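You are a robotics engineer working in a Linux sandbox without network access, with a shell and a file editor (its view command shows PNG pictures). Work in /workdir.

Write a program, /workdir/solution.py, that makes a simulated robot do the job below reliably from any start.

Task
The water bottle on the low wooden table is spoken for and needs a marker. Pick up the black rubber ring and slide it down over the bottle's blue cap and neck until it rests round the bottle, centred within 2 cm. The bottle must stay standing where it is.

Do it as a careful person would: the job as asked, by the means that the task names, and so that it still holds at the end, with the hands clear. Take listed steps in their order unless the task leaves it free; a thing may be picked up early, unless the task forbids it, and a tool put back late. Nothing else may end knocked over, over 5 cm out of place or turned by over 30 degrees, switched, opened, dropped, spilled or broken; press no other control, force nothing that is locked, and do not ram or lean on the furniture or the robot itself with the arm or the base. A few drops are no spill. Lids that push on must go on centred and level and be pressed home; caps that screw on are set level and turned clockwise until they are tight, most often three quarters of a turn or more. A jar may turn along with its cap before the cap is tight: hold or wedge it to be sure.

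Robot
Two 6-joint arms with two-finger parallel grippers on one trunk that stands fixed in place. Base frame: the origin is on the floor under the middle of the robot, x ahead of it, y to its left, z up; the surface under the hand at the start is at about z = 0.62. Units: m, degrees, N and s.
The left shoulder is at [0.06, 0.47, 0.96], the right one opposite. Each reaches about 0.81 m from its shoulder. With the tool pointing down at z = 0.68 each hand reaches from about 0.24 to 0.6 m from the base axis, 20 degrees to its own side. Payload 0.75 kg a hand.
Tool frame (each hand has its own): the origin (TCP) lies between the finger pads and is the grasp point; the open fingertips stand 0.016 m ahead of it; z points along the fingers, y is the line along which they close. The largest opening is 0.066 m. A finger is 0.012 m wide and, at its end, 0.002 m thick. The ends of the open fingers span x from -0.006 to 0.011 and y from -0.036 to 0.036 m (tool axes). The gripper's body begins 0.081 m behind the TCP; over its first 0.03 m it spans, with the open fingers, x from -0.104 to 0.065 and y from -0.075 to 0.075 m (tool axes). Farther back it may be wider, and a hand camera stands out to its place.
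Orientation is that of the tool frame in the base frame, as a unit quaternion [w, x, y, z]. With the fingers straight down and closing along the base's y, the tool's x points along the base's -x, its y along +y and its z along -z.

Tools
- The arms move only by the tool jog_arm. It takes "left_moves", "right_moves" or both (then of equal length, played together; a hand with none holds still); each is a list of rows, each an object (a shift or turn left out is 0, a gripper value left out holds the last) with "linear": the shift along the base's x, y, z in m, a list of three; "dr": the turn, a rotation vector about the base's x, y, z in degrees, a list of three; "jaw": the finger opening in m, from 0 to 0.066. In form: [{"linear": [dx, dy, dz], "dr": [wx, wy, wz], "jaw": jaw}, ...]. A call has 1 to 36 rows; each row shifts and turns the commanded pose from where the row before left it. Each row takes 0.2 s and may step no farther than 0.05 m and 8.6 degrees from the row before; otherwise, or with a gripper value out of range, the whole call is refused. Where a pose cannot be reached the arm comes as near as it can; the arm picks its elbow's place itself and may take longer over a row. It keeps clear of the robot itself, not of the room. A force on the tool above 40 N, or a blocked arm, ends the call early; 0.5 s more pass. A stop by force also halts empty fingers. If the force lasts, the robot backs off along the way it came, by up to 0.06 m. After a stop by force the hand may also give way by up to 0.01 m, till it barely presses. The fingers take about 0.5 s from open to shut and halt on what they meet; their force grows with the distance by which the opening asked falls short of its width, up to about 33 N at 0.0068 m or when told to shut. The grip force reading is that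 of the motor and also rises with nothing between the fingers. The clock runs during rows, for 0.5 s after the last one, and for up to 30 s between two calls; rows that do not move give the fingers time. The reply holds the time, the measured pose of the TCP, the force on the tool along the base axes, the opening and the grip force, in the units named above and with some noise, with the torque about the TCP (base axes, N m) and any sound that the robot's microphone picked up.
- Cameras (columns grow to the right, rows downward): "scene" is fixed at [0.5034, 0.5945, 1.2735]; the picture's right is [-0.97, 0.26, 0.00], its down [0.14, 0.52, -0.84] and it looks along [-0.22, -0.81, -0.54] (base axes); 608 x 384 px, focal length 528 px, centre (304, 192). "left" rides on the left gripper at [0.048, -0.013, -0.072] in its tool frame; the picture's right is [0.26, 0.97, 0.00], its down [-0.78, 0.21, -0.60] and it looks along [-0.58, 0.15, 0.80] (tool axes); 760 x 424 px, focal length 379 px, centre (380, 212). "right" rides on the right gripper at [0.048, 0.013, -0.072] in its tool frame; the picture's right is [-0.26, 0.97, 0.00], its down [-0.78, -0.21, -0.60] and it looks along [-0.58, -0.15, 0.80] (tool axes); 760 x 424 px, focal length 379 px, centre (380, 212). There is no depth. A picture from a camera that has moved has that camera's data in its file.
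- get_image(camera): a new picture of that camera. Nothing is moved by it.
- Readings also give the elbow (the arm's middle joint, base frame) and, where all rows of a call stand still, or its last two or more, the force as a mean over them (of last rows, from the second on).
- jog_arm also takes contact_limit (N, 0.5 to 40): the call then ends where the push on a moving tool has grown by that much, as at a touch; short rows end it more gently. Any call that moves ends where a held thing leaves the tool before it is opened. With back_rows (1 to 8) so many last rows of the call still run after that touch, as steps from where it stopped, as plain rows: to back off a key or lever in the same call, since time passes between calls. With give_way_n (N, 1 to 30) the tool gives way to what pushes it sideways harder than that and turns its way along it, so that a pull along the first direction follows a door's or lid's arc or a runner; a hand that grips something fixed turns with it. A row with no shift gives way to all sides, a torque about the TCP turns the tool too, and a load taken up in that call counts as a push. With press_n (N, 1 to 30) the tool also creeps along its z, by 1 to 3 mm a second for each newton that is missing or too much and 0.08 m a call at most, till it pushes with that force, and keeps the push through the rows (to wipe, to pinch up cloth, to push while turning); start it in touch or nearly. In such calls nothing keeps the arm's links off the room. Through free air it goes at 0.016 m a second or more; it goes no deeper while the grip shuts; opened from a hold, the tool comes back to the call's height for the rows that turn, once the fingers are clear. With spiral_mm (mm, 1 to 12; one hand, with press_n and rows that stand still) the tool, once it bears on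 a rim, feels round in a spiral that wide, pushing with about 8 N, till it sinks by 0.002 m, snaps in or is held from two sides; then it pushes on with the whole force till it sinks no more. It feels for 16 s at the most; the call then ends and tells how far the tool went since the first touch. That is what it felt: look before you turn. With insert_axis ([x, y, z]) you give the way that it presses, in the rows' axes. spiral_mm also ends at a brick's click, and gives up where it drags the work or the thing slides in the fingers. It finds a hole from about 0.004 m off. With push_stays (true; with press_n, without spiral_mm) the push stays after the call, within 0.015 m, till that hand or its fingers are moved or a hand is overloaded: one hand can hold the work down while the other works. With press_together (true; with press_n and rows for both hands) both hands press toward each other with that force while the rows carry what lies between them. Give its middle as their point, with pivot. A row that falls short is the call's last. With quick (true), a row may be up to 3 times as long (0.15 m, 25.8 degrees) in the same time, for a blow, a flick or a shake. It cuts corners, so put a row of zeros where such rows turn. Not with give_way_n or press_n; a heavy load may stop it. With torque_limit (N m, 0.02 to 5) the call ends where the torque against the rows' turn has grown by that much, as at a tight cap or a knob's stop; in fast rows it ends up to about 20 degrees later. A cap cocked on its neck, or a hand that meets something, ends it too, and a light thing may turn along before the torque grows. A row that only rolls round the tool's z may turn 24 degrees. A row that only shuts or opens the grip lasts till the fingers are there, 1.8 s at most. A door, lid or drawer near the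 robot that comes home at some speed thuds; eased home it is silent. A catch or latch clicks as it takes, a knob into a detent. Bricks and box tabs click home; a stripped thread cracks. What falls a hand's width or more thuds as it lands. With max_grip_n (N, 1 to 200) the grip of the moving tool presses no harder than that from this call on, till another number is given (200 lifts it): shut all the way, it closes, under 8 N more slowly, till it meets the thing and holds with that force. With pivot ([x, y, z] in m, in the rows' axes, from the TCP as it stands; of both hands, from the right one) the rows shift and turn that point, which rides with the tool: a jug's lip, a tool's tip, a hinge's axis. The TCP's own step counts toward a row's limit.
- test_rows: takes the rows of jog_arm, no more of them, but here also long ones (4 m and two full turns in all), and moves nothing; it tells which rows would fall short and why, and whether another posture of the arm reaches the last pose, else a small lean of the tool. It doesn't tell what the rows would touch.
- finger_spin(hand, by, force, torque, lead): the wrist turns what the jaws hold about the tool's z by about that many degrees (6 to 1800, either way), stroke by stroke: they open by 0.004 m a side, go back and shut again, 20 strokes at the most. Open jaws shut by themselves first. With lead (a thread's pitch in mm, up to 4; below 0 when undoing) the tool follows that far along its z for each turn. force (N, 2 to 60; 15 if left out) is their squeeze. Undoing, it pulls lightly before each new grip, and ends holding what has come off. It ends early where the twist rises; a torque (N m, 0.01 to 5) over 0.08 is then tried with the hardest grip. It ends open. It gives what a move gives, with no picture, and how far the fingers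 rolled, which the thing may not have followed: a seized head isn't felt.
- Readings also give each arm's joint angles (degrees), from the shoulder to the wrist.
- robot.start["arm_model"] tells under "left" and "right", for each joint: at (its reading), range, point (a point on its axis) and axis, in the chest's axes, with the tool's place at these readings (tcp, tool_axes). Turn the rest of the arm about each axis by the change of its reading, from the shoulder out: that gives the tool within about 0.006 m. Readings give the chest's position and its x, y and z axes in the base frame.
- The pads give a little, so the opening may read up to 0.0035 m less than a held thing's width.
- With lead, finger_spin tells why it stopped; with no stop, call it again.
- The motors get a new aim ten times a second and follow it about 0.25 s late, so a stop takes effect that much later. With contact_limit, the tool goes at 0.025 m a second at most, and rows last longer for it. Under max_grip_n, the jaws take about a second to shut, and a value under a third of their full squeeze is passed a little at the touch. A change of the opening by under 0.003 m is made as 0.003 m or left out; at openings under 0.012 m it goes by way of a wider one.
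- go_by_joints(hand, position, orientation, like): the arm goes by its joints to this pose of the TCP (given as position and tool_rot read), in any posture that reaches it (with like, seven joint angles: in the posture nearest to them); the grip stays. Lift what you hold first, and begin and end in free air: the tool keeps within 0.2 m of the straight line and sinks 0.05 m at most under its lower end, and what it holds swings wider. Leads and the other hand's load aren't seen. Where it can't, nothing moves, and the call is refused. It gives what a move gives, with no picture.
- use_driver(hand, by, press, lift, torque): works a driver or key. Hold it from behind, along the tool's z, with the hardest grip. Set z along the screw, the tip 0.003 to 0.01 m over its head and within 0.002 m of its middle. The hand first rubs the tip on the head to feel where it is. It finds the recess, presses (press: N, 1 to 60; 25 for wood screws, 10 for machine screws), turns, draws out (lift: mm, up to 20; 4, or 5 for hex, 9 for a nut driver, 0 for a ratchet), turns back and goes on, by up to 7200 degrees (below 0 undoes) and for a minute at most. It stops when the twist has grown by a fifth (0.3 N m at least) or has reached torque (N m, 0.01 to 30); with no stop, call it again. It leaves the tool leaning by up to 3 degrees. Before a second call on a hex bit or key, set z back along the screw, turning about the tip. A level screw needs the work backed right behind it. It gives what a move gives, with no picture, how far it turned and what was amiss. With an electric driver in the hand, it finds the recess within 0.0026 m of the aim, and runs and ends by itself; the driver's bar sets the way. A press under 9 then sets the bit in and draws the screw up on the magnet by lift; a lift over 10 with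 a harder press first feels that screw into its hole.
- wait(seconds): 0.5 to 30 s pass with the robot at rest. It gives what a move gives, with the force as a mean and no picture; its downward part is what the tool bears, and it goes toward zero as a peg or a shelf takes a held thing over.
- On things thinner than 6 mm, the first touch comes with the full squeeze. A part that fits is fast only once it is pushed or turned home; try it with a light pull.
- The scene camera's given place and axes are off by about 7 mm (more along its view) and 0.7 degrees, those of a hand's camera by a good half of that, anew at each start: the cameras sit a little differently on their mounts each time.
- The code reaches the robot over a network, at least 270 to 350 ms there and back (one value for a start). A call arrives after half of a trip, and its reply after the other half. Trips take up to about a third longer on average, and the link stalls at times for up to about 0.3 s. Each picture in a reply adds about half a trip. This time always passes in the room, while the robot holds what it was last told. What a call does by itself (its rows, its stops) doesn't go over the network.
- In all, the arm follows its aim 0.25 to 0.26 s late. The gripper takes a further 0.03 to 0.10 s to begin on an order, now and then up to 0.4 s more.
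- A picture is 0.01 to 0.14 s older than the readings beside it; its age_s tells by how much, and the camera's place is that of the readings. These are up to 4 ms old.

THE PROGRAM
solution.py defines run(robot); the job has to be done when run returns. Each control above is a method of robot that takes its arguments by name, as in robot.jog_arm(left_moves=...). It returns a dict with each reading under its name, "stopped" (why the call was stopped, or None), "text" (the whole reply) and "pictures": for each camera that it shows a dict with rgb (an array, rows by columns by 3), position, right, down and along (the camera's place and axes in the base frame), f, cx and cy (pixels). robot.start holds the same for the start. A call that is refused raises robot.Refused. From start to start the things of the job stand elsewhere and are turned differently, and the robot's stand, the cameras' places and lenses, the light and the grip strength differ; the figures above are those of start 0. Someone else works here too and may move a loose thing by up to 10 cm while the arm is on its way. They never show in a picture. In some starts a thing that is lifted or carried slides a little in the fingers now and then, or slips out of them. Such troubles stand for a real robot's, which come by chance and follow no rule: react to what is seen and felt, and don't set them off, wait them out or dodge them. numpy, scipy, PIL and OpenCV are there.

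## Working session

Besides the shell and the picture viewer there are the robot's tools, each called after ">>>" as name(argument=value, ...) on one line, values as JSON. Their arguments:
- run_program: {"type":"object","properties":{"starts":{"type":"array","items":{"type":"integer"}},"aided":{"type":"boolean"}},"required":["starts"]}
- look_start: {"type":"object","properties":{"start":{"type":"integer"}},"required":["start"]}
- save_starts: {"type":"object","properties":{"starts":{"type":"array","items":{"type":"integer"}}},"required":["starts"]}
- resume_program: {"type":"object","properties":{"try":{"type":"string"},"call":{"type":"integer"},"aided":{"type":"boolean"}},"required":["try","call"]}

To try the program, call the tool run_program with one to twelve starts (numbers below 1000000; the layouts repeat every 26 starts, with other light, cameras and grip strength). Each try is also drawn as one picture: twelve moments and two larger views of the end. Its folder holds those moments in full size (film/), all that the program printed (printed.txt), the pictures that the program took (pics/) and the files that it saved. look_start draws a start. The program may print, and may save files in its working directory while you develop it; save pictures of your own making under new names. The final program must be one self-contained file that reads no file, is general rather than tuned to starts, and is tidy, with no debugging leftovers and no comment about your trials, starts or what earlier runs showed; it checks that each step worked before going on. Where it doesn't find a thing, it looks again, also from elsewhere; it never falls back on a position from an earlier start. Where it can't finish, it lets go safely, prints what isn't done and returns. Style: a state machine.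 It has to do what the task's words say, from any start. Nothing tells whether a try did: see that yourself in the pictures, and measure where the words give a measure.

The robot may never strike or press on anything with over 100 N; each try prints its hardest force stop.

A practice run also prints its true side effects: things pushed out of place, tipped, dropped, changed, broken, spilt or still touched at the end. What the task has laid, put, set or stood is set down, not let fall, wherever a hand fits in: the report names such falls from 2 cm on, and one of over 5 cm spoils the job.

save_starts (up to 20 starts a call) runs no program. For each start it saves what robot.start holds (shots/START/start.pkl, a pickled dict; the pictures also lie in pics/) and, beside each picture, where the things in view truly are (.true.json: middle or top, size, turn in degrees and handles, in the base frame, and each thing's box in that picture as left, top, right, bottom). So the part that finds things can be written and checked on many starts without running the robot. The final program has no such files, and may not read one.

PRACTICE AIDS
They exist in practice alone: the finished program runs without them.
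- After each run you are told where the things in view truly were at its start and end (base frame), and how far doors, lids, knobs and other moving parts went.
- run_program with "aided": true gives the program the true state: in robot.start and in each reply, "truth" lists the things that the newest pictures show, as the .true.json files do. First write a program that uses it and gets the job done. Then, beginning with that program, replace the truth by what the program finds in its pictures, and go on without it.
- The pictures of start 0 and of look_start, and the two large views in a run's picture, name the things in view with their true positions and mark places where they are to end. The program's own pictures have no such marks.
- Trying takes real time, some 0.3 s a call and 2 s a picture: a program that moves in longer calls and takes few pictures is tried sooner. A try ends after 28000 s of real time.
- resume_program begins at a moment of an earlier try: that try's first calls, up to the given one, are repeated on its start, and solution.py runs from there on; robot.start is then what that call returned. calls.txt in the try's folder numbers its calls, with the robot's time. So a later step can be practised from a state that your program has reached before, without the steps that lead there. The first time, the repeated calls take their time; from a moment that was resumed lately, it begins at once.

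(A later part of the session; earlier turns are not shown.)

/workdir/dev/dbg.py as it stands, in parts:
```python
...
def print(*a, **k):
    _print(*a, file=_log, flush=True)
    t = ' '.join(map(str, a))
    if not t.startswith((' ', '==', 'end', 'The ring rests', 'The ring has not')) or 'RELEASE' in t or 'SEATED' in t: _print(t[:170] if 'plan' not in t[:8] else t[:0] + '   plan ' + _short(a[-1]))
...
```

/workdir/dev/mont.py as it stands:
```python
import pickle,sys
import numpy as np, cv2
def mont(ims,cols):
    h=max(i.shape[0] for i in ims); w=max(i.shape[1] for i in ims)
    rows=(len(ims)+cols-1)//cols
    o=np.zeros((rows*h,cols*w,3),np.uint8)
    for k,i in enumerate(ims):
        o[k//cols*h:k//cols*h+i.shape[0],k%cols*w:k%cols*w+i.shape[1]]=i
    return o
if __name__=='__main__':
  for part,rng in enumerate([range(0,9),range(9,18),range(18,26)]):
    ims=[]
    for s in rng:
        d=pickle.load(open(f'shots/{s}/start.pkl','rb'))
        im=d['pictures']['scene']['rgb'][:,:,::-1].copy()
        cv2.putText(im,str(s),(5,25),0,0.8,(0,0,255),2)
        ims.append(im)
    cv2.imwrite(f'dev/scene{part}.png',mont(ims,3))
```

View /workdir/runs/145_start3035/film.png

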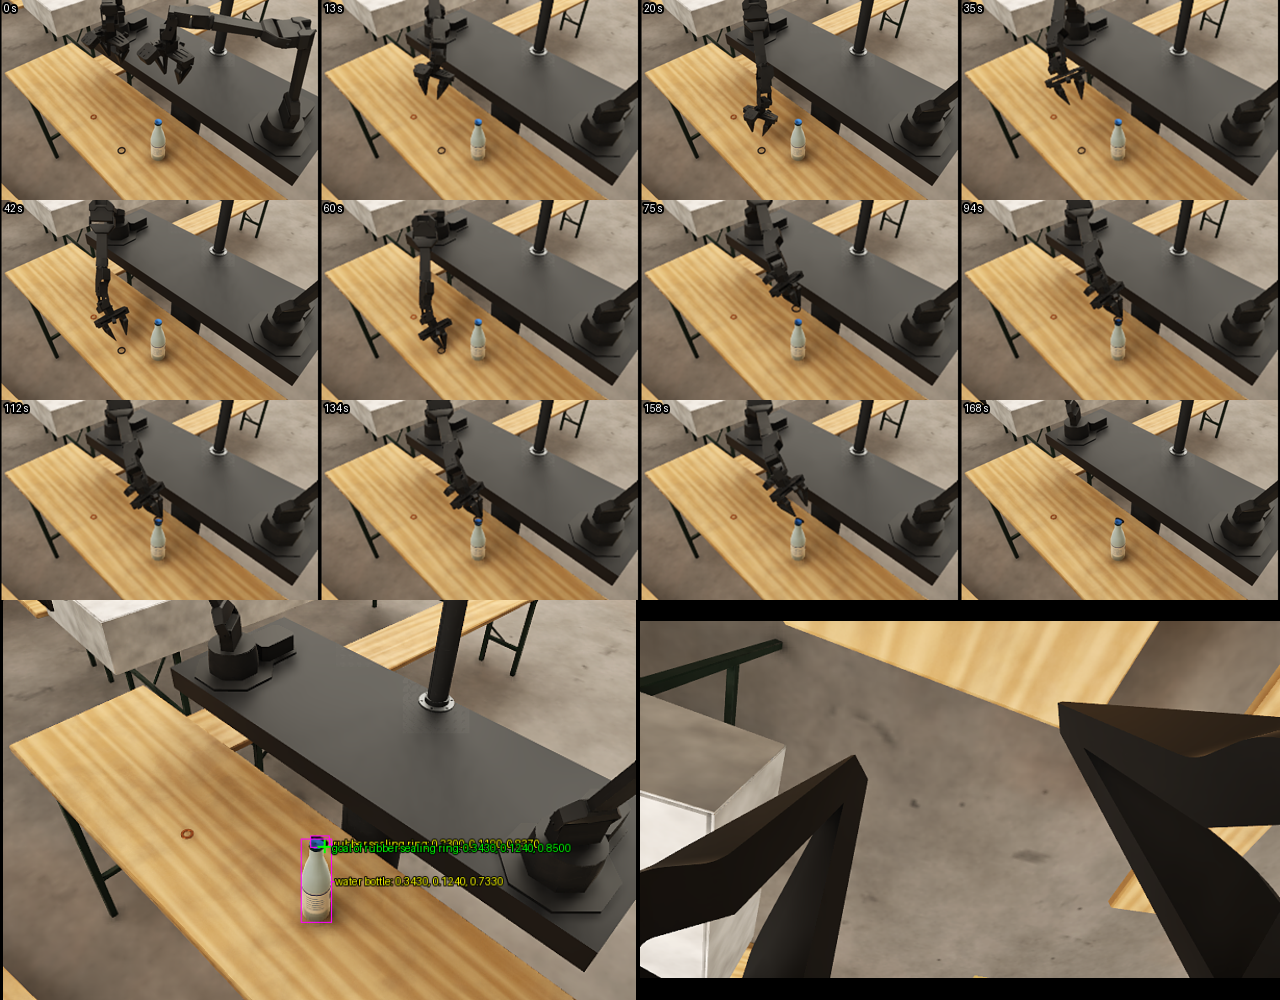

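```bash
cd /workdir; ls runs/145_start3035/pics/*.png | tail -30; tail -32 runs/145_start3035/calls.txt | cut -c1-220; cat dev/m.py
```

```text
runs/145_start3035/pics/000_right.png
runs/145_start3035/pics/000_scene.png
runs/145_start3035/pics/001_scene.png
runs/145_start3035/pics/007_scene.png
runs/145_start3035/pics/009_scene.png
runs/145_start3035/pics/011_scene.png
runs/145_start3035/pics/012_right.png
runs/145_start3035/pics/013_scene.png
runs/145_start3035/pics/019_scene.png
runs/145_start3035/pics/021_scene.png
runs/145_start3035/pics/023_scene.png
runs/145_start3035/pics/024_right.png
runs/145_start3035/pics/028_right.png
runs/145_start3035/pics/030_right.png
runs/145_start3035/pics/032_right.png
runs/145_start3035/pics/035_right.png
runs/145_start3035/pics/037_right.png
runs/145_start3035/pics/040_right.png
runs/145_start3035/pics/042_right.png
runs/145_start3035/pics/043_scene.png
runs/145_start3035/pics/045_right.png
runs/145_start3035/pics/046_scene.png
runs/145_start3035/pics/048_right.png
runs/145_start3035/pics/052_right.png
runs/145_start3035/pics/056_right.png
runs/145_start3035/pics/059_right.png
runs/145_start3035/pics/063_right.png
runs/145_start3035/pics/115_right.png
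runs/145_start3035/pics/119_right.png
runs/145_start3035/pics/125_scene.png
73 117.2 s jog_arm
74 118.9 s jog_arm
75 120.2 s jog_arm
76 121.5 s jog_arm
77 123.0 s jog_arm
78 124.2 s jog_arm
79 125.9 s jog_arm
80 127.9 s jog_arm
81 129.2 s jog_arm
82 131.0 s jog_arm
83 132.5 s jog_arm
84 133.8 s jog_arm
85 135.0 s jog_arm
86 136.3 s jog_arm
87 137.5 s jog_arm
88 138.8 s jog_arm
89 140.1 s jog_arm
90 141.5 s jog_arm
91 142.9 s jog_arm
92 144.6 s jog_arm
93 146.0 s jog_arm
94 147.5 s jog_arm
95 148.9 s jog_arm
96 149.3 s get_image
97 151.3 s jog_arm
98 152.7 s jog_arm
99 154.9 s jog_arm
100 155.3 s get_image
101 158.3 s jog_arm
102 166.3 s jog_arm
103 167.8 s jog_arm
104 168.2 s get_image
import sys,cv2
sys.path.insert(0,'/workdir/dev')
from mont import mont
cols=int(sys.argv[1]); ims=[]
for f in sys.argv[2:]:
    im=cv2.imread(f); cv2.putText(im,'/'.join(f.split('/')[-3::2]),(5,im.shape[0]-8),0,0.55,(0,255,255),1); ims.append(im)
cv2.imwrite('/workdir/dev/m.png',mont(ims,cols))
```

```bash
cd /workdir && P=runs/145_start3035/pics; python3 dev/m.py 2 $P/040_right.png $P/045_right.png $P/056_right.png $P/063_right.png $P/115_right.png $P/119_right.png
```

```text
(no output)
```

View /workdir/dev/m.png

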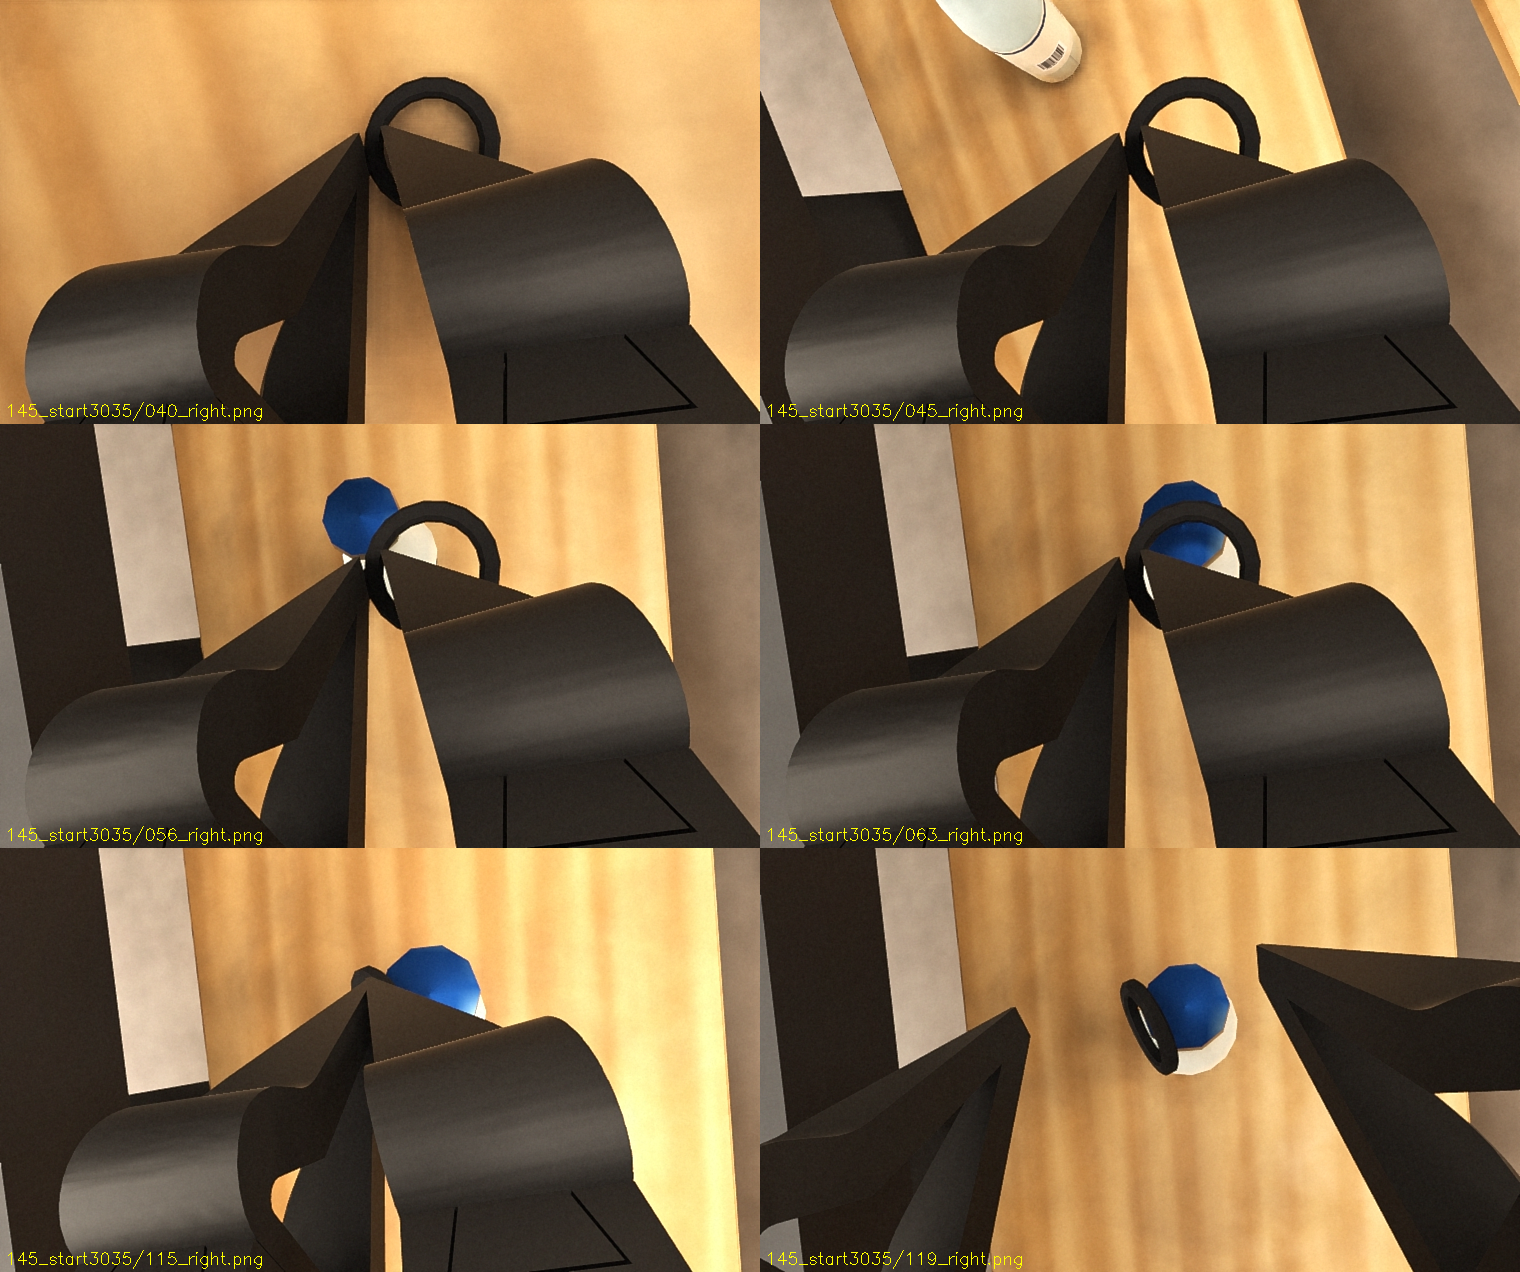

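```bash
cd /workdir && sed -n 52,74p runs/145_start3035/calls.txt | tr '\n' ';'; cat > solution.py <<'E'
def run(robot):
    s = robot.start
    print({k: s[k] for k in s if k.startswith('right_') or k == 'clock'})
    r = robot.get_image(camera="right")
    for t in r.get('truth', []):
        print({k: t[k] for k in ('name', 'centre', 'tilt')})
E
```

```text
52 89.4 s jog_arm;53 89.7 s get_image;54 91.5 s jog_arm;55 92.8 s jog_arm;56 94.0 s jog_arm;57 95.3 s jog_arm;58 96.8 s jog_arm;59 98.0 s jog_arm;60 99.3 s jog_arm;61 100.5 s jog_arm;62 101.8 s jog_arm;63 103.0 s jog_arm;64 104.3 s jog_arm;65 105.6 s jog_arm;66 107.3 s jog_arm;67 109.3 s jog_arm;68 110.7 s jog_arm;69 112.2 s jog_arm;70 113.4 s jog_arm;71 114.7 s jog_arm;72 116.0 s jog_arm;73 117.2 s jog_arm;74 118.9 s jog_arm;
```

>>> resume_program(try="145_start3035", call=94, aided=true)

```text
start 3035: the program ran to its end; ended at 148 s after 1 calls; force stops 0; side effects: none; picture: runs/146_start3035/film.png
truly, at the start (base frame, m): rubber sealing ring middle [0.439, -0.006, 0.623], turned 52.0 degrees; water bottle middle [0.343, 0.124, 0.733], turned -100.0 degrees; copper washer middle [0.41, -0.255, 0.622], turned 90.0 degrees
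truly, at the end (base frame, m): rubber sealing ring middle [0.329, 0.118, 0.838], turned 65.0 degrees; water bottle middle [0.343, 0.124, 0.734], turned -101.0 degrees; copper washer middle [0.41, -0.255, 0.622], turned 90.0 degrees
{'clock': 147.5, 'right_position': [0.33, 0.115, 0.8691], 'right_tool_rot': [-0.234, 0.643, 0.699, 0.208], 'right_ft_force': [1.1, 1.0, 1.3], 'right_ft_torque': [0.08, -0.04, -0.02], 'right_opening': 0.0039, 'right_grasp_force': 30.7, 'right_joint angles': [58.8, 46.9, 0.0, 61.0, 30.1, 45.6, 127.8], 'right_elbow': [0.1939, -0.2483, 1.122]}
{'name': 'rubber sealing ring', 'centre': [0.341, 0.12, 0.854], 'tilt': 30}
{'name': 'water bottle', 'centre': [0.343, 0.124, 0.734], 'tilt': 0}
{'name': 'copper washer', 'centre': [0.41, -0.255, 0.622], 'tilt': 0}
```

>>> resume_program(try="145_start3035", call=93, aided=true)

```text
start 3035: the program ran to its end; ended at 147 s after 1 calls; force stops 0; side effects: sealring is still touched; picture: runs/147_start3035/film.png
truly, at the start (base frame, m): rubber sealing ring middle [0.439, -0.006, 0.623], turned 52.0 degrees; water bottle middle [0.343, 0.124, 0.733], turned -100.0 degrees; copper washer middle [0.41, -0.255, 0.622], turned 90.0 degrees
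truly, at the end (base frame, m): rubber sealing ring middle [0.344, 0.125, 0.854], turned 63.0 degrees; water bottle middle [0.343, 0.124, 0.733], turned -101.0 degrees
{'clock': 146.0, 'right_position': [0.3309, 0.116, 0.8711], 'right_tool_rot': [-0.234, 0.642, 0.699, 0.211], 'right_ft_force': [2.0, 4.4, 0.7], 'right_ft_torque': [0.22, -0.35, -0.19], 'right_opening': 0.0055, 'right_grasp_force': 3.7, 'right_joint angles': [58.8, 46.9, 0.0, 60.7, 30.0, 45.6, 127.7], 'right_elbow': [0.1939, -0.2483, 1.122]}
{'name': 'rubber sealing ring', 'centre': [0.344, 0.125, 0.854], 'tilt': 3}
{'name': 'water bottle', 'centre': [0.343, 0.124, 0.733], 'tilt': 0}
```

>>> resume_program(try="145_start3035", call=91, aided=true)

```text
start 3035: the program ran to its end; ended at 144 s after 1 calls; force stops 0; side effects: sealring is still touched; picture: runs/148_start3035/film.png
truly, at the start (base frame, m): rubber sealing ring middle [0.439, -0.006, 0.623], turned 52.0 degrees; water bottle middle [0.343, 0.124, 0.733], turned -100.0 degrees; copper washer middle [0.41, -0.255, 0.622], turned 90.0 degrees
truly, at the end (base frame, m): rubber sealing ring middle [0.344, 0.124, 0.855], turned 62.0 degrees; water bottle middle [0.343, 0.124, 0.733], turned -101.0 degrees
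{'clock': 142.9, 'right_position': [0.3309, 0.1157, 0.872], 'right_tool_rot': [-0.233, 0.642, 0.699, 0.21], 'right_ft_force': [-9.2, -14.0, -3.5], 'right_ft_torque': [0.35, -0.18, -0.22], 'right_opening': 0.0055, 'right_grasp_force': 3.7, 'right_joint angles': [58.9, 46.7, 0.0, 60.7, 29.7, 45.7, 128.1], 'right_elbow': [0.1939, -0.2483, 1.122]}
{'name': 'rubber sealing ring', 'centre': [0.344, 0.124, 0.855], 'tilt': 3}
{'name': 'water bottle', 'centre': [0.343, 0.124, 0.733], 'tilt': 0}
```

>>> resume_program(try="145_start3035", call=78, aided=true)

```text
start 3035: the program ran to its end; ended at 125 s after 1 calls; force stops 0; side effects: sealring is still touched; picture: runs/149_start3035/film.png
truly, at the start (base frame, m): rubber sealing ring middle [0.439, -0.006, 0.623], turned 52.0 degrees; water bottle middle [0.343, 0.124, 0.733], turned -100.0 degrees; copper washer middle [0.41, -0.255, 0.622], turned 90.0 degrees
truly, at the end (base frame, m): rubber sealing ring middle [0.343, 0.125, 0.856], turned 63.0 degrees; water bottle middle [0.343, 0.124, 0.733], turned -101.0 degrees
{'clock': 124.2, 'right_position': [0.3305, 0.1157, 0.8725], 'right_tool_rot': [-0.235, 0.642, 0.699, 0.21], 'right_ft_force': [-9.4, -15.2, -2.6], 'right_ft_torque': [0.29, -0.11, -0.2], 'right_opening': 0.0059, 'right_grasp_force': 4.7, 'right_joint angles': [58.8, 46.7, 0.0, 60.8, 30.1, 45.7, 127.7], 'right_elbow': [0.1939, -0.2483, 1.123]}
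{'name': 'rubber sealing ring', 'centre': [0.343, 0.125, 0.856], 'tilt': 3}
{'name': 'water bottle', 'centre': [0.343, 0.124, 0.733], 'tilt': 0}
```

```bash
cd /workdir && cp dev/solution_145.py solution.py; ls runs/146_start3035/pics runs/147_start3035/pics | head -20; python3 - <<'E'
import cv2,glob,numpy as np
ims=[]
for f in ['runs/145_start3035/pics/063_right.png']+[sorted(glob.glob(f'runs/{r}_start3035/pics/*right.png'))[-1] for r in (149,147,146)]:
    im=cv2.resize(cv2.imread(f)[40:240,320:540],None,fx=3,fy=3,interpolation=cv2.INTER_CUBIC)
    im=(255*(im/255.)**0.6).astype(np.uint8); cv2.putText(im,f[5:],(5,590),0,0.6,(0,255,255),1); ims.append(im)
cv2.imwrite('dev/m.png',np.vstack([np.hstack(ims[:2]),np.hstack(ims[2:])]))
E
```

```text
runs/146_start3035/pics:
117_right.json
117_right.png

runs/147_start3035/pics:
116_right.json
116_right.png
```

View /workdir/dev/m.png

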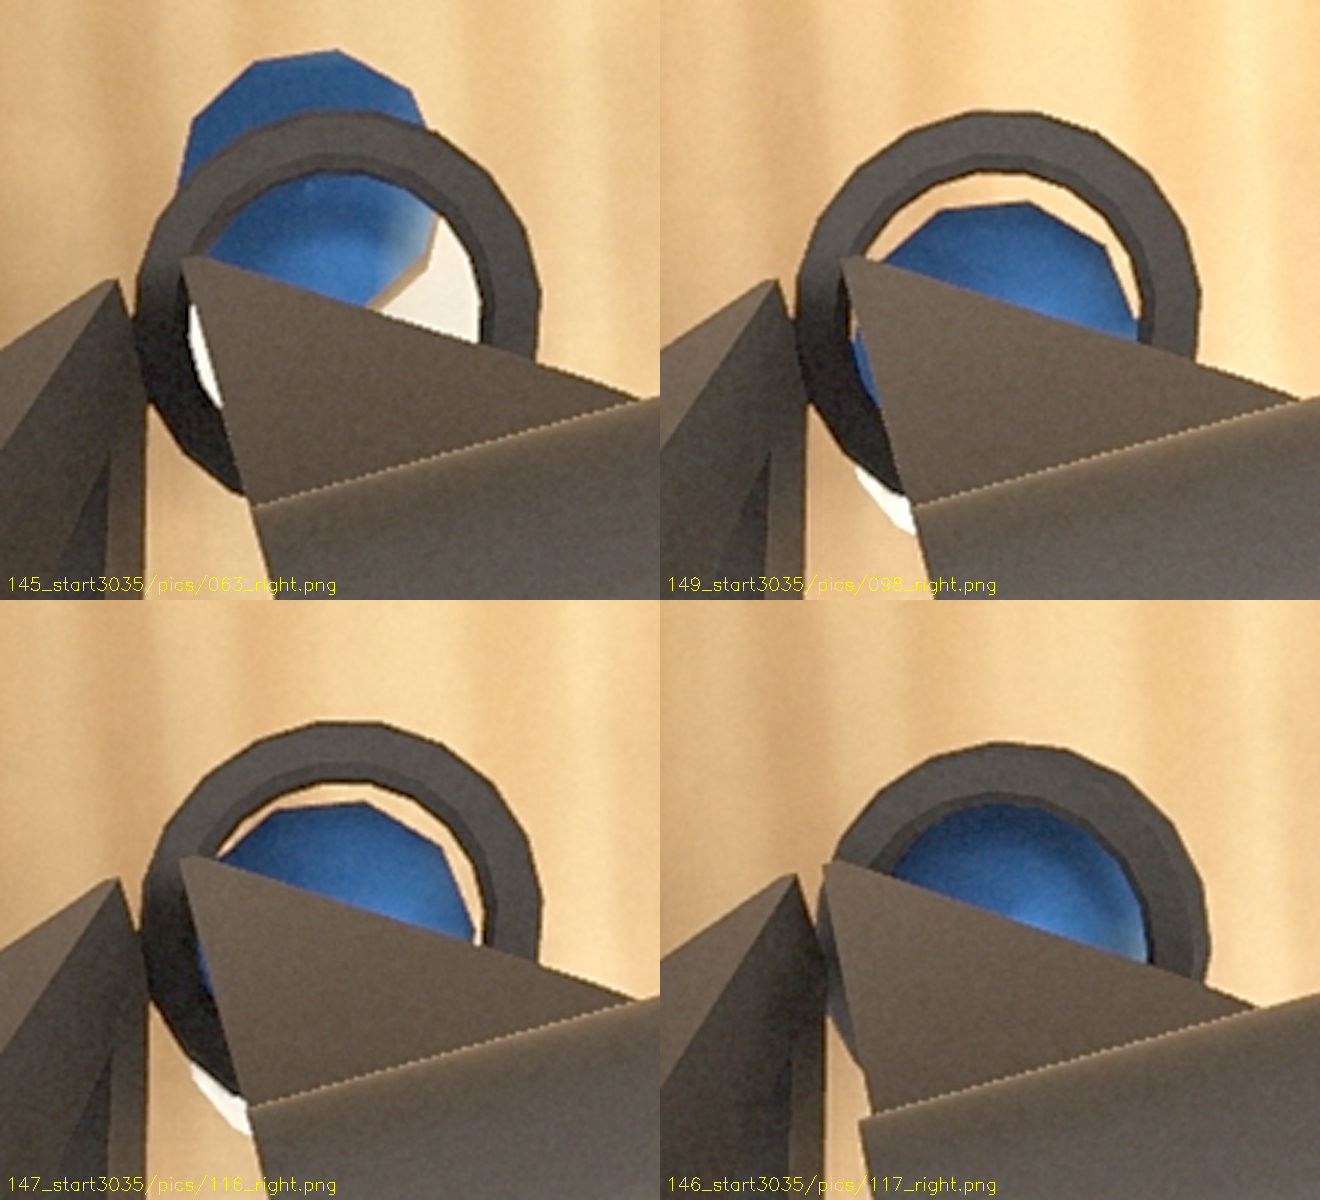

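```bash
cd /workdir && cat > solution.py <<'E'
def run(robot):
    def show(tag, r):
        print(tag, r['clock'], r['right_position'], r['right_opening'], r['right_grasp_force'], r['right_ft_force'], r['stopped'])
    def tr():
        r = robot.get_image(camera="right")
        print('   ', [(t['centre'], t['tilt']) for t in r.get('truth', [])][:2])
    S = {"linear": [0, 0, 0]}
    for k in range(6):
        show('still', robot.jog_arm(right_moves=[S, S], max_grip_n=6.0))
    tr()
    for k in range(10):
        show('down', robot.jog_arm(right_moves=[{"linear": [0, 0, -0.001]}, S], max_grip_n=6.0))
        tr()
E
```

```text
(no output)
```

>>> resume_program(try="145_start3035", call=93, aided=true)

```text
start 3035: the program crashed; ended at 154 s after 7 calls; force stops 0; side effects: sealring is still touched; picture: runs/150_start3035/film.png
truly, at the start (base frame, m): rubber sealing ring middle [0.439, -0.006, 0.623], turned 52.0 degrees; water bottle middle [0.343, 0.124, 0.733], turned -100.0 degrees; copper washer middle [0.41, -0.255, 0.622], turned 90.0 degrees
truly, at the end (base frame, m): rubber sealing ring middle [0.344, 0.125, 0.854], turned 62.0 degrees; water bottle middle [0.343, 0.124, 0.733], turned -101.0 degrees; napkin middle [0.349, 1.0, 0.622], its own corners [[0.479, 0.939, 0.621], [0.477, 0.945, 0.622], [0.471, 0.941, 0.623], [0.469, 0.937, 0.624]], 26% lying open
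still 147.3 [0.3309, 0.116, 0.8711] 0.0055 4.1 [0.9, 4.6, 0.9] None
still 148.5 [0.3309, 0.116, 0.8711] 0.0055 3.8 [1.6, 4.8, 0.5] None
still 149.8 [0.3309, 0.116, 0.8711] 0.0055 4.2 [1.0, 4.2, 1.3] None
still 151.1 [0.3309, 0.116, 0.8711] 0.0055 4.1 [1.0, 4.4, 0.9] None
still 152.3 [0.3309, 0.116, 0.8711] 0.0055 3.9 [1.5, 5.4, 1.3] None
still 153.6 [0.3309, 0.116, 0.8711] 0.0055 3.4 [2.1, 4.7, 1.2] None
Traceback (most recent call last):
  File "solution.py", line 10, in run
    tr()
    ~~^^
  File "solution.py", line 6, in tr
    print('   ', [(t['centre'], t['tilt']) for t in r.get('truth', [])][:2])
                                ~^^^^^^^^
KeyError: 'tilt'
```

```bash
cd /workdir && sed -i "s/t\['tilt'\]/t.get('tilt')/; s/range(6)/range(1)/" solution.py
```

```text
(no output)
```

>>> resume_program(try="145_start3035", call=93, aided=true)

```text
start 3035: the program ran to its end; ended at 166 s after 22 calls; force stops 0; side effects: sealring is still touched; picture: runs/151_start3035/film.png
truly, at the start (base frame, m): rubber sealing ring middle [0.439, -0.006, 0.623], turned 52.0 degrees; water bottle middle [0.343, 0.124, 0.733], turned -100.0 degrees; copper washer middle [0.41, -0.255, 0.622], turned 90.0 degrees
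truly, at the end (base frame, m): rubber sealing ring middle [0.343, 0.126, 0.853], turned 63.0 degrees; water bottle middle [0.343, 0.124, 0.733], turned -101.0 degrees; napkin middle [0.349, 1.0, 0.622], its own corners [[0.479, 0.939, 0.621], [0.477, 0.945, 0.622], [0.471, 0.941, 0.623], [0.469, 0.937, 0.624]], 26% lying open
still 147.3 [0.3309, 0.116, 0.8711] 0.0055 4.1 [0.9, 4.6, 0.9] None
    [([0.344, 0.125, 0.854], 3), ([0.343, 0.124, 0.733], 0)]
down 149.2 [0.3309, 0.1161, 0.8712] 0.0055 4.6 [2.0, 5.9, 2.4] None
    [([0.344, 0.125, 0.854], 3), ([0.343, 0.124, 0.733], 0)]
down 151.0 [0.3308, 0.1162, 0.8712] 0.0055 3.7 [3.4, 7.2, 3.4] None
    [([0.344, 0.125, 0.854], 3), ([0.343, 0.124, 0.733], 0)]
down 152.7 [0.3308, 0.1162, 0.8712] 0.0055 3.6 [3.6, 7.3, 2.2] None
    [([0.344, 0.125, 0.854], 3), ([0.343, 0.124, 0.733], 0)]
down 154.4 [0.3306, 0.1162, 0.8712] 0.0055 4.0 [4.1, 8.2, 3.8] None
    [([0.343, 0.125, 0.854], 3), ([0.343, 0.124, 0.733], 0)]
down 156.2 [0.3304, 0.116, 0.8707] 0.0055 4.0 [-1.8, -2.6, 3.3] None
    [([0.343, 0.125, 0.854], 3), ([0.343, 0.124, 0.733], 0)]
down 157.9 [0.3302, 0.116, 0.8709] 0.0055 4.1 [0.7, 1.6, 4.9] None
    [([0.343, 0.125, 0.854], 3), ([0.343, 0.124, 0.733], 0)]
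down 159.7 [0.3304, 0.1162, 0.8711] 0.0055 4.1 [0.9, 1.4, 5.6] None
    [([0.343, 0.125, 0.854], 3), ([0.343, 0.124, 0.733], 0)]
down 161.4 [0.3305, 0.1162, 0.8704] 0.0055 4.3 [4.1, 6.0, 5.5] None
    [([0.343, 0.125, 0.853], 3), ([0.343, 0.124, 0.733], 0)]
down 163.4 [0.3307, 0.1167, 0.8702] 0.0055 3.9 [1.9, 4.8, 5.9] None
    [([0.344, 0.125, 0.853], 3), ([0.343, 0.124, 0.733], 0)]
down 165.1 [0.3306, 0.1169, 0.8701] 0.0055 3.6 [2.9, 4.5, 6.2] None
    [([0.343, 0.126, 0.853], 3), ([0.343, 0.124, 0.733], 0)]
```

```bash
cd /workdir && sed -i "s/-0.001\]/-0.002]/; s/range(10)/range(16)/" solution.py
```

```text
(no output)
```

>>> resume_program(try="145_start3035", call=93, aided=true)

```text
start 3035: the program ran to its end; ended at 176 s after 34 calls; force stops 0; side effects: left bottle is still touched; sealring is still touched; picture: runs/152_start3035/film.png
truly, at the start (base frame, m): rubber sealing ring middle [0.439, -0.006, 0.623], turned 52.0 degrees; water bottle middle [0.343, 0.124, 0.733], turned -100.0 degrees; copper washer middle [0.41, -0.255, 0.622], turned 90.0 degrees
truly, at the end (base frame, m): rubber sealing ring middle [0.345, 0.13, 0.853], turned 64.0 degrees; water bottle middle [0.344, 0.126, 0.734], turned -101.0 degrees; napkin middle [0.349, 1.0, 0.622], its own corners [[0.479, 0.939, 0.621], [0.477, 0.945, 0.622], [0.471, 0.941, 0.623], [0.469, 0.937, 0.624]], 26% lying open
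still 147.3 [0.3309, 0.116, 0.8711] 0.0055 4.1 [0.9, 4.6, 0.9] None
    [([0.344, 0.125, 0.854], 3), ([0.343, 0.124, 0.733], 0)]
down 149.2 [0.3307, 0.1162, 0.8712] 0.0055 3.5 [3.8, 7.7, 2.2] None
    [([0.344, 0.125, 0.854], 3), ([0.343, 0.124, 0.733], 0)]
down 151.0 [0.3307, 0.1162, 0.8712] 0.0055 3.7 [-3.7, -4.4, 3.6] None
    [([0.344, 0.125, 0.854], 3), ([0.343, 0.124, 0.733], 0)]
down 152.7 [0.3306, 0.1163, 0.8713] 0.0055 3.6 [-2.1, -2.4, 3.4] None
    [([0.343, 0.125, 0.854], 3), ([0.343, 0.124, 0.733], 0)]
down 154.4 [0.3304, 0.1163, 0.8704] 0.0055 3.7 [3.9, 6.4, 6.2] None
    [([0.343, 0.125, 0.853], 3), ([0.343, 0.124, 0.733], 0)]
down 156.2 [0.3304, 0.1162, 0.869] 0.0055 3.8 [-2.3, -3.6, 4.7] None
    [([0.343, 0.125, 0.852], 3), ([0.343, 0.124, 0.733], 0)]
down 157.9 [0.3305, 0.1164, 0.8675] 0.0055 4.1 [2.8, 4.5, 5.9] None
    [([0.343, 0.125, 0.851], 3), ([0.343, 0.124, 0.733], 0)]
down 159.7 [0.3306, 0.1167, 0.8671] 0.0055 3.7 [1.6, 3.4, 6.5] None
    [([0.343, 0.125, 0.85], 3), ([0.343, 0.124, 0.733], 0)]
down 161.4 [0.3307, 0.1175, 0.8668] 0.0055 3.4 [5.7, 8.9, 7.0] None
    [([0.343, 0.126, 0.85], 3), ([0.343, 0.124, 0.734], 0)]
down 163.4 [0.3309, 0.1176, 0.8668] 0.0055 4.2 [1.9, 4.0, 8.7] None
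    [([0.344, 0.126, 0.85], 3), ([0.343, 0.124, 0.734], 0)]
down 165.1 [0.331, 0.1181, 0.8667] 0.0055 4.0 [2.0, 2.3, 9.5] None
    [([0.344, 0.127, 0.85], 4), ([0.343, 0.125, 0.734], 0)]
down 166.9 [0.3313, 0.1187, 0.8668] 0.0055 4.3 [3.1, 4.8, 10.3] None
    [([0.344, 0.128, 0.851], 4), ([0.343, 0.125, 0.734], 0)]
down 168.6 [0.3315, 0.119, 0.8667] 0.0055 3.9 [-0.4, -0.9, 10.9] None
    [([0.344, 0.128, 0.851], 6), ([0.343, 0.125, 0.734], 1)]
down 170.4 [0.3317, 0.1191, 0.8658] 0.0059 4.6 [0.7, 1.3, 11.4] None
    [([0.344, 0.128, 0.853], 14), ([0.344, 0.125, 0.734], 1)]
down 172.2 [0.3318, 0.1199, 0.8657] 0.0059 4.6 [1.7, 3.6, 12.2] None
    [([0.344, 0.129, 0.853], 14), ([0.344, 0.126, 0.734], 1)]
down 174.0 [0.3323, 0.1205, 0.8656] 0.0059 5.1 [3.8, 4.7, 13.3] None
    [([0.344, 0.13, 0.853], 15), ([0.344, 0.126, 0.734], 1)]
down 175.7 [0.3325, 0.121, 0.8657] 0.0059 4.6 [3.6, 5.2, 15.1] None
    [([0.345, 0.13, 0.853], 15), ([0.344, 0.126, 0.734], 1)]
```

```bash
cd /workdir && cp dev/solution_145.py solution.py && md5sum solution.py && ls -t dev | head -70 | tr '\n' ' '; echo; grep -il -E "reseat|re-seat|regrip|straighten|retake|level_ring|tamp" -r dev --include=*.py --include=*.md --include=*.txt | head -20
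```

```text
8789ff3f38e6494e4bf544a066cce28a  solution.py
m.png solution_145.py src_ctx14 t19.py tedge.py dbg.py plans_before.txt src_ctx13 bs.py gs.py e17.py e16.py src_ctx11 src_ctx10 src_ctx9 src_ctx8 src_ctx7 src_ctx6 src_ctx5 src_ctx4 src_ctx3 src_ctx2 solution_138.py cs.py fault.py solution_134.py tscore.py tseat.py dirs.py v6.txt rs.py ov.py push.py creep.py v1.txt tyaw.py rel2.py cl.py dbg_squash.py wl.sh wall.py rel.py v5.txt tkick.py kick.py v4.txt twash3.py twash2.py v3.txt v2.txt states.txt twash.txt twash.py fault2.py t_left.py m1.png solution_048.py tstart.py build.sh tfind3.py tfind2.py tlast4.py last.pkl tlast3.py tlast2.py ttips3.py ttips2.py ttip.py tlast.py tnear.py 
```

View /workdir/runs/145_start3029/film.png

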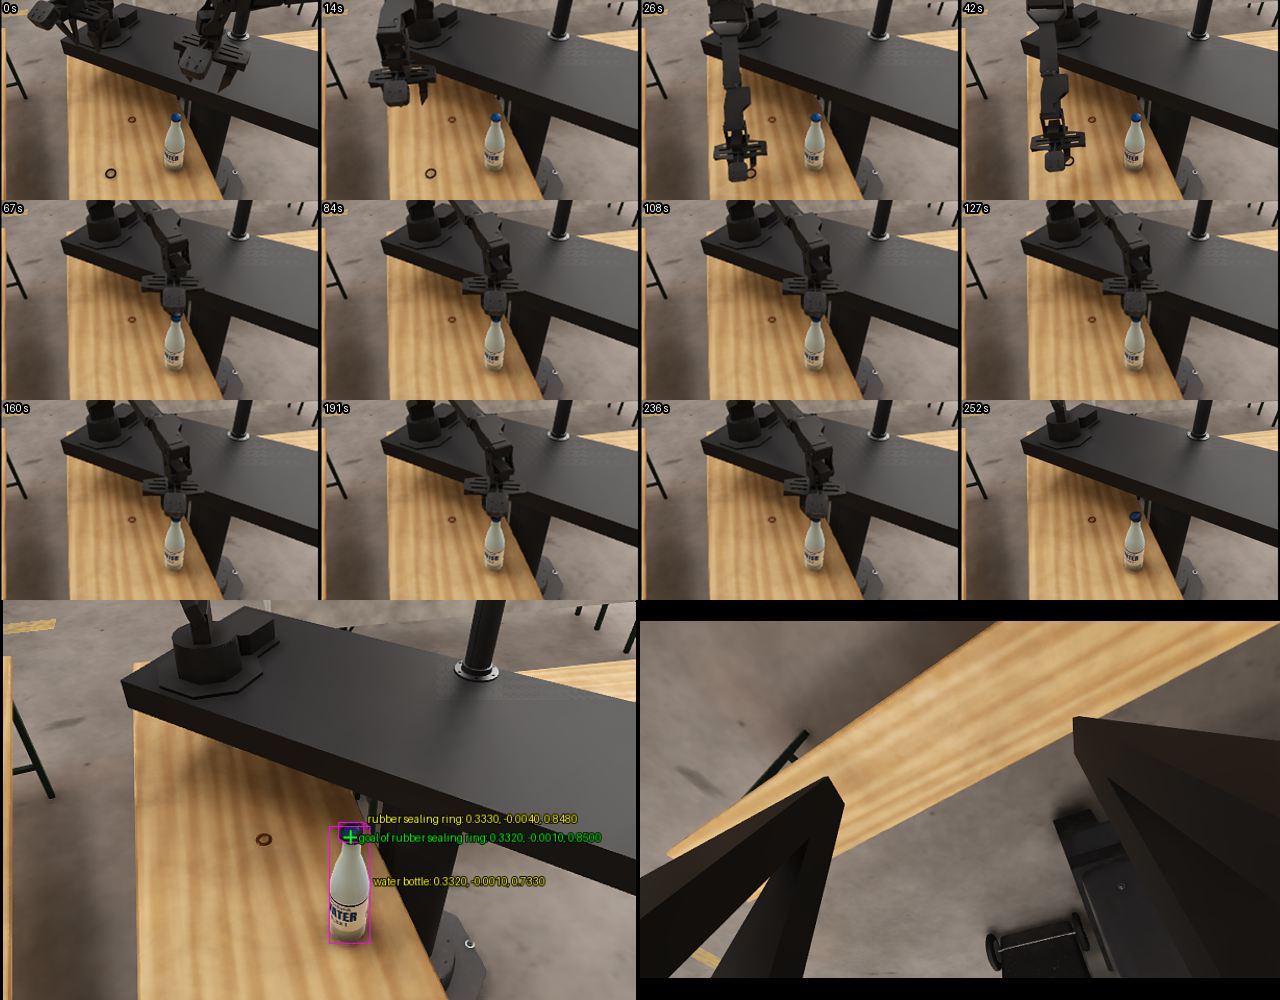

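>>> run_program(starts=[3036,3037,3038,3039,3040,3041,3042])

```text
start 3036: the program ran to its end; ended at 235 s after 158 calls; force stops 0; side effects: none; picture: runs/153_start3036/film.png
truly, at the start (base frame, m): rubber sealing ring middle [0.288, 0.015, 0.623], turned -98.0 degrees; water bottle middle [0.499, 0.095, 0.733], turned 108.0 degrees; copper washer middle [0.374, -0.25, 0.622], turned 90.0 degrees
truly, at the end (base frame, m): rubber sealing ring middle [0.499, 0.095, 0.849], turned 3.0 degrees; water bottle middle [0.499, 0.095, 0.733], turned 108.0 degrees; napkin middle [0.449, 0.85, 0.622], its own corners [[0.579, 0.79, 0.621], [0.577, 0.796, 0.622], [0.571, 0.791, 0.623], [0.568, 0.787, 0.624]], 26% lying open
The ring rests on the cap, 1 mm off the bottle's axis and 0 degrees off level.
The ring has not gone down the neck: its hole is narrower than the cap.

start 3037: the program ran to its end; ended at 178 s after 106 calls; force stops 1, the hardest at 40 N; side effects: none; picture: runs/153_start3037/film.png
truly, at the start (base frame, m): rubber sealing ring middle [0.387, -0.031, 0.623], turned -102.0 degrees; water bottle middle [0.448, -0.099, 0.733], turned -148.0 degrees; copper washer middle [0.556, 0.146, 0.622], turned -135.0 degrees
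truly, at the end (base frame, m): rubber sealing ring middle [0.449, -0.099, 0.849], turned 37.0 degrees; water bottle middle [0.448, -0.099, 0.733], turned -148.0 degrees
Setback: the right arm was stopped: stopped in row 1 (right hand): the force on the tool passed its limit at 40 N (the readings are from after the stop); the commanded pose is now the measured one.
Setback: the right arm fell short.
The ring rests on the cap, 1 mm off the bottle's axis and 1 degrees off level.
The ring has not gone down the neck: its hole is narrower than the cap.

start 3038: the program ran to its end; ended at 204 s after 122 calls; force stops 0; side effects: none; picture: runs/153_start3038/film.png
truly, at the start (base frame, m): rubber sealing ring middle [0.38, 0.047, 0.623], turned -119.0 degrees; water bottle middle [0.474, 0.005, 0.733], turned 8.0 degrees
truly, at the end (base frame, m): rubber sealing ring middle [0.474, 0.005, 0.849], turned -162.0 degrees; water bottle middle [0.474, 0.005, 0.733], turned 8.0 degrees; napkin middle [0.351, -0.8, 0.622], its own corners [[0.221, -0.739, 0.621], [0.223, -0.745, 0.622], [0.229, -0.741, 0.623], [0.231, -0.737, 0.624]], 26% lying open
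The ring rests on the cap, 0 mm off the bottle's axis and 2 degrees off level.
The ring has not gone down the neck: its hole is narrower than the cap.

start 3039: the program ran to its end; ended at 147 s after 98 calls; force stops 0; side effects: none; picture: runs/153_start3039/film.png
truly, at the start (base frame, m): rubber sealing ring middle [0.365, 0.075, 0.623], turned 25.0 degrees; water bottle middle [0.303, 0.319, 0.733], turned 91.0 degrees; copper washer middle [0.41, -0.051, 0.622], turned 90.0 degrees
truly, at the end (base frame, m): rubber sealing ring middle [0.303, 0.318, 0.849], turned 44.0 degrees; water bottle middle [0.303, 0.319, 0.733], turned 91.0 degrees; napkin middle [0.349, 0.9, 0.622], its own corners [[0.479, 0.839, 0.621], [0.477, 0.845, 0.622], [0.471, 0.841, 0.623], [0.469, 0.837, 0.624]], 26% lying open
The ring rests on the cap, 1 mm off the bottle's axis and 0 degrees off level.
The ring has not gone down the neck: its hole is narrower than the cap.

start 3040: the program ran to its end; ended at 160 s after 90 calls; force stops 0; side effects: none; picture: runs/153_start3040/film.png
truly, at the start (base frame, m): rubber sealing ring middle [0.36, -0.075, 0.623], turned -37.0 degrees; water bottle middle [0.411, 0.364, 0.733], turned -16.0 degrees; copper washer middle [0.46, -0.104, 0.622], turned 90.0 degrees
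truly, at the end (base frame, m): rubber sealing ring middle [0.411, 0.364, 0.849], turned 30.0 degrees; water bottle middle [0.411, 0.364, 0.733], turned -16.0 degrees
The ring rests on the cap, 0 mm off the bottle's axis and 1 degrees off level.
The ring has not gone down the neck: its hole is narrower than the cap.

start 3041: the program ran to its end; ended at 206 s after 115 calls; force stops 0; side effects: none; picture: runs/153_start3041/film.png
truly, at the start (base frame, m): rubber sealing ring middle [0.569, -0.138, 0.623], turned 132.0 degrees; water bottle middle [0.301, 0.151, 0.733], turned 45.0 degrees
truly, at the end (base frame, m): rubber sealing ring middle [0.301, 0.152, 0.849], turned -157.0 degrees; water bottle middle [0.301, 0.151, 0.733], turned 45.0 degrees
The ring rests on the cap, 1 mm off the bottle's axis and 5 degrees off level.
The ring has not gone down the neck: its hole is narrower than the cap.

start 3042: the program ran to its end; ended at 428 s after 273 calls; force stops 1, the hardest at 40 N; side effects: none; picture: runs/153_start3042/film.png
truly, at the start (base frame, m): rubber sealing ring middle [0.362, 0.0, 0.623], turned 124.0 degrees; water bottle middle [0.513, 0.015, 0.733], turned -29.0 degrees; copper washer middle [0.4, -0.187, 0.622], turned 45.0 degrees
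truly, at the end (base frame, m): rubber sealing ring middle [0.514, 0.015, 0.849], turned 130.0 degrees; water bottle middle [0.513, 0.015, 0.733], turned -29.0 degrees
Setback: the ring did not get over the middle of the cap.
Setback: the left arm was stopped: stopped in row 2 (left hand): the held thing left the tool; the commanded pose is now the measured one.
Setback: the ring is not in the fingers.
The ring rests on the cap, 1 mm off the bottle's axis and 3 degrees off level.
The ring has not gone down the neck: its hole is narrower than the cap.
Setback: the left arm was stopped: stopped in row 3 (left hand): the force on the tool passed its limit at 40 N (the readings are from after the stop); the commanded pose is now the measured one.
The ring is nowhere to be seen on the table.
Not done: the ring is not on the bottle.
```

>>> run_program(starts=[3043,3044,3045,3046,3047,3048,3049])

```text
start 3043: the program ran to its end; ended at 212 s after 131 calls; force stops 0; side effects: none; picture: runs/154_start3043/film.png
truly, at the start (base frame, m): rubber sealing ring middle [0.355, -0.058, 0.623], turned 73.0 degrees; water bottle middle [0.524, 0.057, 0.733], turned 72.0 degrees
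truly, at the end (base frame, m): rubber sealing ring middle [0.533, 0.07, 0.836], turned 102.0 degrees; water bottle middle [0.524, 0.057, 0.733], turned 72.0 degrees; napkin middle [0.549, 0.8, 0.622], its own corners [[0.679, 0.74, 0.621], [0.677, 0.746, 0.622], [0.671, 0.741, 0.623], [0.668, 0.737, 0.624]], 26% lying open
Setback: the left arm was stopped: stopped in row 4 (left hand): the held thing left the tool; the commanded pose is now the measured one.
Setback: the ring is not in the fingers.
Setback: the ring is not on the cap.
The ring is nowhere to be seen on the table.
Not done: the ring is not on the bottle.

start 3044: the program ran to its end; ended at 210 s after 124 calls; force stops 0; side effects: none; picture: runs/154_start3044/film.png
truly, at the start (base frame, m): rubber sealing ring middle [0.339, 0.007, 0.623], turned 46.0 degrees; water bottle middle [0.361, -0.1, 0.733], turned 115.0 degrees
truly, at the end (base frame, m): rubber sealing ring middle [0.361, -0.1, 0.849], turned -52.0 degrees; water bottle middle [0.361, -0.1, 0.733], turned 115.0 degrees
Setback: the left arm was stopped: stopped in row 11 (left hand): the held thing left the tool; the commanded pose is now the measured one.
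Setback: the ring is not in the fingers.
Setback: the ring has slid in the fingers.
The ring rests on the cap, 0 mm off the bottle's axis and 0 degrees off level.
The ring has not gone down the neck: its hole is narrower than the cap.

start 3045: the program ran to its end; ended at 362 s after 237 calls; force stops 0; side effects: none; picture: runs/154_start3045/film.png
truly, at the start (base frame, m): rubber sealing ring middle [0.256, -0.238, 0.623], turned -103.0 degrees; water bottle middle [0.446, 0.127, 0.733], turned 46.0 degrees; copper washer middle [0.349, -0.3, 0.622], turned 90.0 degrees
truly, at the end (base frame, m): rubber sealing ring middle [0.446, 0.127, 0.849], turned -144.0 degrees; water bottle middle [0.446, 0.127, 0.733], turned 46.0 degrees
The ring rests on the cap, 0 mm off the bottle's axis and 2 degrees off level.
The ring has not gone down the neck: its hole is narrower than the cap.

start 3046: the program ran to its end; ended at 106 s after 64 calls; force stops 0; side effects: none; picture: runs/154_start3046/film.png
truly, at the start (base frame, m): rubber sealing ring middle [0.312, 0.096, 0.623], turned -128.0 degrees; water bottle middle [0.281, 0.175, 0.733], turned 70.0 degrees; copper washer middle [0.41, -0.077, 0.622], turned 90.0 degrees
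truly, at the end (base frame, m): rubber sealing ring middle [0.278, 0.178, 0.847], turned -137.0 degrees; water bottle middle [0.281, 0.175, 0.733], turned 70.0 degrees; napkin middle [0.349, 0.85, 0.622], its own corners [[0.479, 0.789, 0.621], [0.477, 0.795, 0.622], [0.471, 0.791, 0.623], [0.469, 0.787, 0.624]], 26% lying open
The ring rests on the cap, 3 mm off the bottle's axis and 24 degrees off level.
The ring has not gone down the neck: its hole is narrower than the cap.

start 3047: the program ran to its end; ended at 209 s after 126 calls; force stops 0; side effects: none; picture: runs/154_start3047/film.png
truly, at the start (base frame, m): rubber sealing ring middle [0.381, -0.137, 0.623], turned -128.0 degrees; water bottle middle [0.462, 0.117, 0.733], turned 171.0 degrees; copper washer middle [0.516, -0.25, 0.622], turned 90.0 degrees
truly, at the end (base frame, m): rubber sealing ring middle [0.463, 0.117, 0.849], turned -108.0 degrees; water bottle middle [0.462, 0.117, 0.733], turned 171.0 degrees
The ring rests on the cap, 1 mm off the bottle's axis and 1 degrees off level.
The ring has not gone down the neck: its hole is narrower than the cap.

start 3048: the program ran to its end; ended at 134 s after 83 calls; force stops 0; side effects: none; picture: runs/154_start3048/film.png
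truly, at the start (base frame, m): rubber sealing ring middle [0.474, 0.153, 0.623], turned 143.0 degrees; water bottle middle [0.397, 0.176, 0.733], turned 6.0 degrees
truly, at the end (base frame, m): rubber sealing ring middle [0.397, 0.176, 0.849], turned 79.0 degrees; water bottle middle [0.397, 0.176, 0.733], turned 6.0 degrees; napkin middle [0.399, 0.85, 0.622], its own corners [[0.529, 0.789, 0.621], [0.527, 0.795, 0.622], [0.521, 0.791, 0.623], [0.519, 0.787, 0.624]], 26% lying open
Setback: the plan does not suit the place where the ring truly lies.
The ring rests on the cap, 0 mm off the bottle's axis and 1 degrees off level.
The ring has not gone down the neck: its hole is narrower than the cap.

start 3049: the program ran to its end; ended at 94 s after 56 calls; force stops 0; side effects: none; picture: runs/154_start3049/film.png
truly, at the start (base frame, m): rubber sealing ring middle [0.418, 0.02, 0.623], turned -10.0 degrees; water bottle middle [0.319, 0.191, 0.733], turned -60.0 degrees
truly, at the end (base frame, m): rubber sealing ring middle [0.319, 0.192, 0.849], turned -38.0 degrees; water bottle middle [0.319, 0.191, 0.733], turned -60.0 degrees; napkin middle [0.449, 0.9, 0.622], its own corners [[0.579, 0.839, 0.621], [0.577, 0.845, 0.622], [0.571, 0.841, 0.623], [0.569, 0.837, 0.624]], 26% lying open
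The ring rests on the cap, 1 mm off the bottle's axis and 2 degrees off level.
The ring has not gone down the neck: its hole is narrower than the cap.
```

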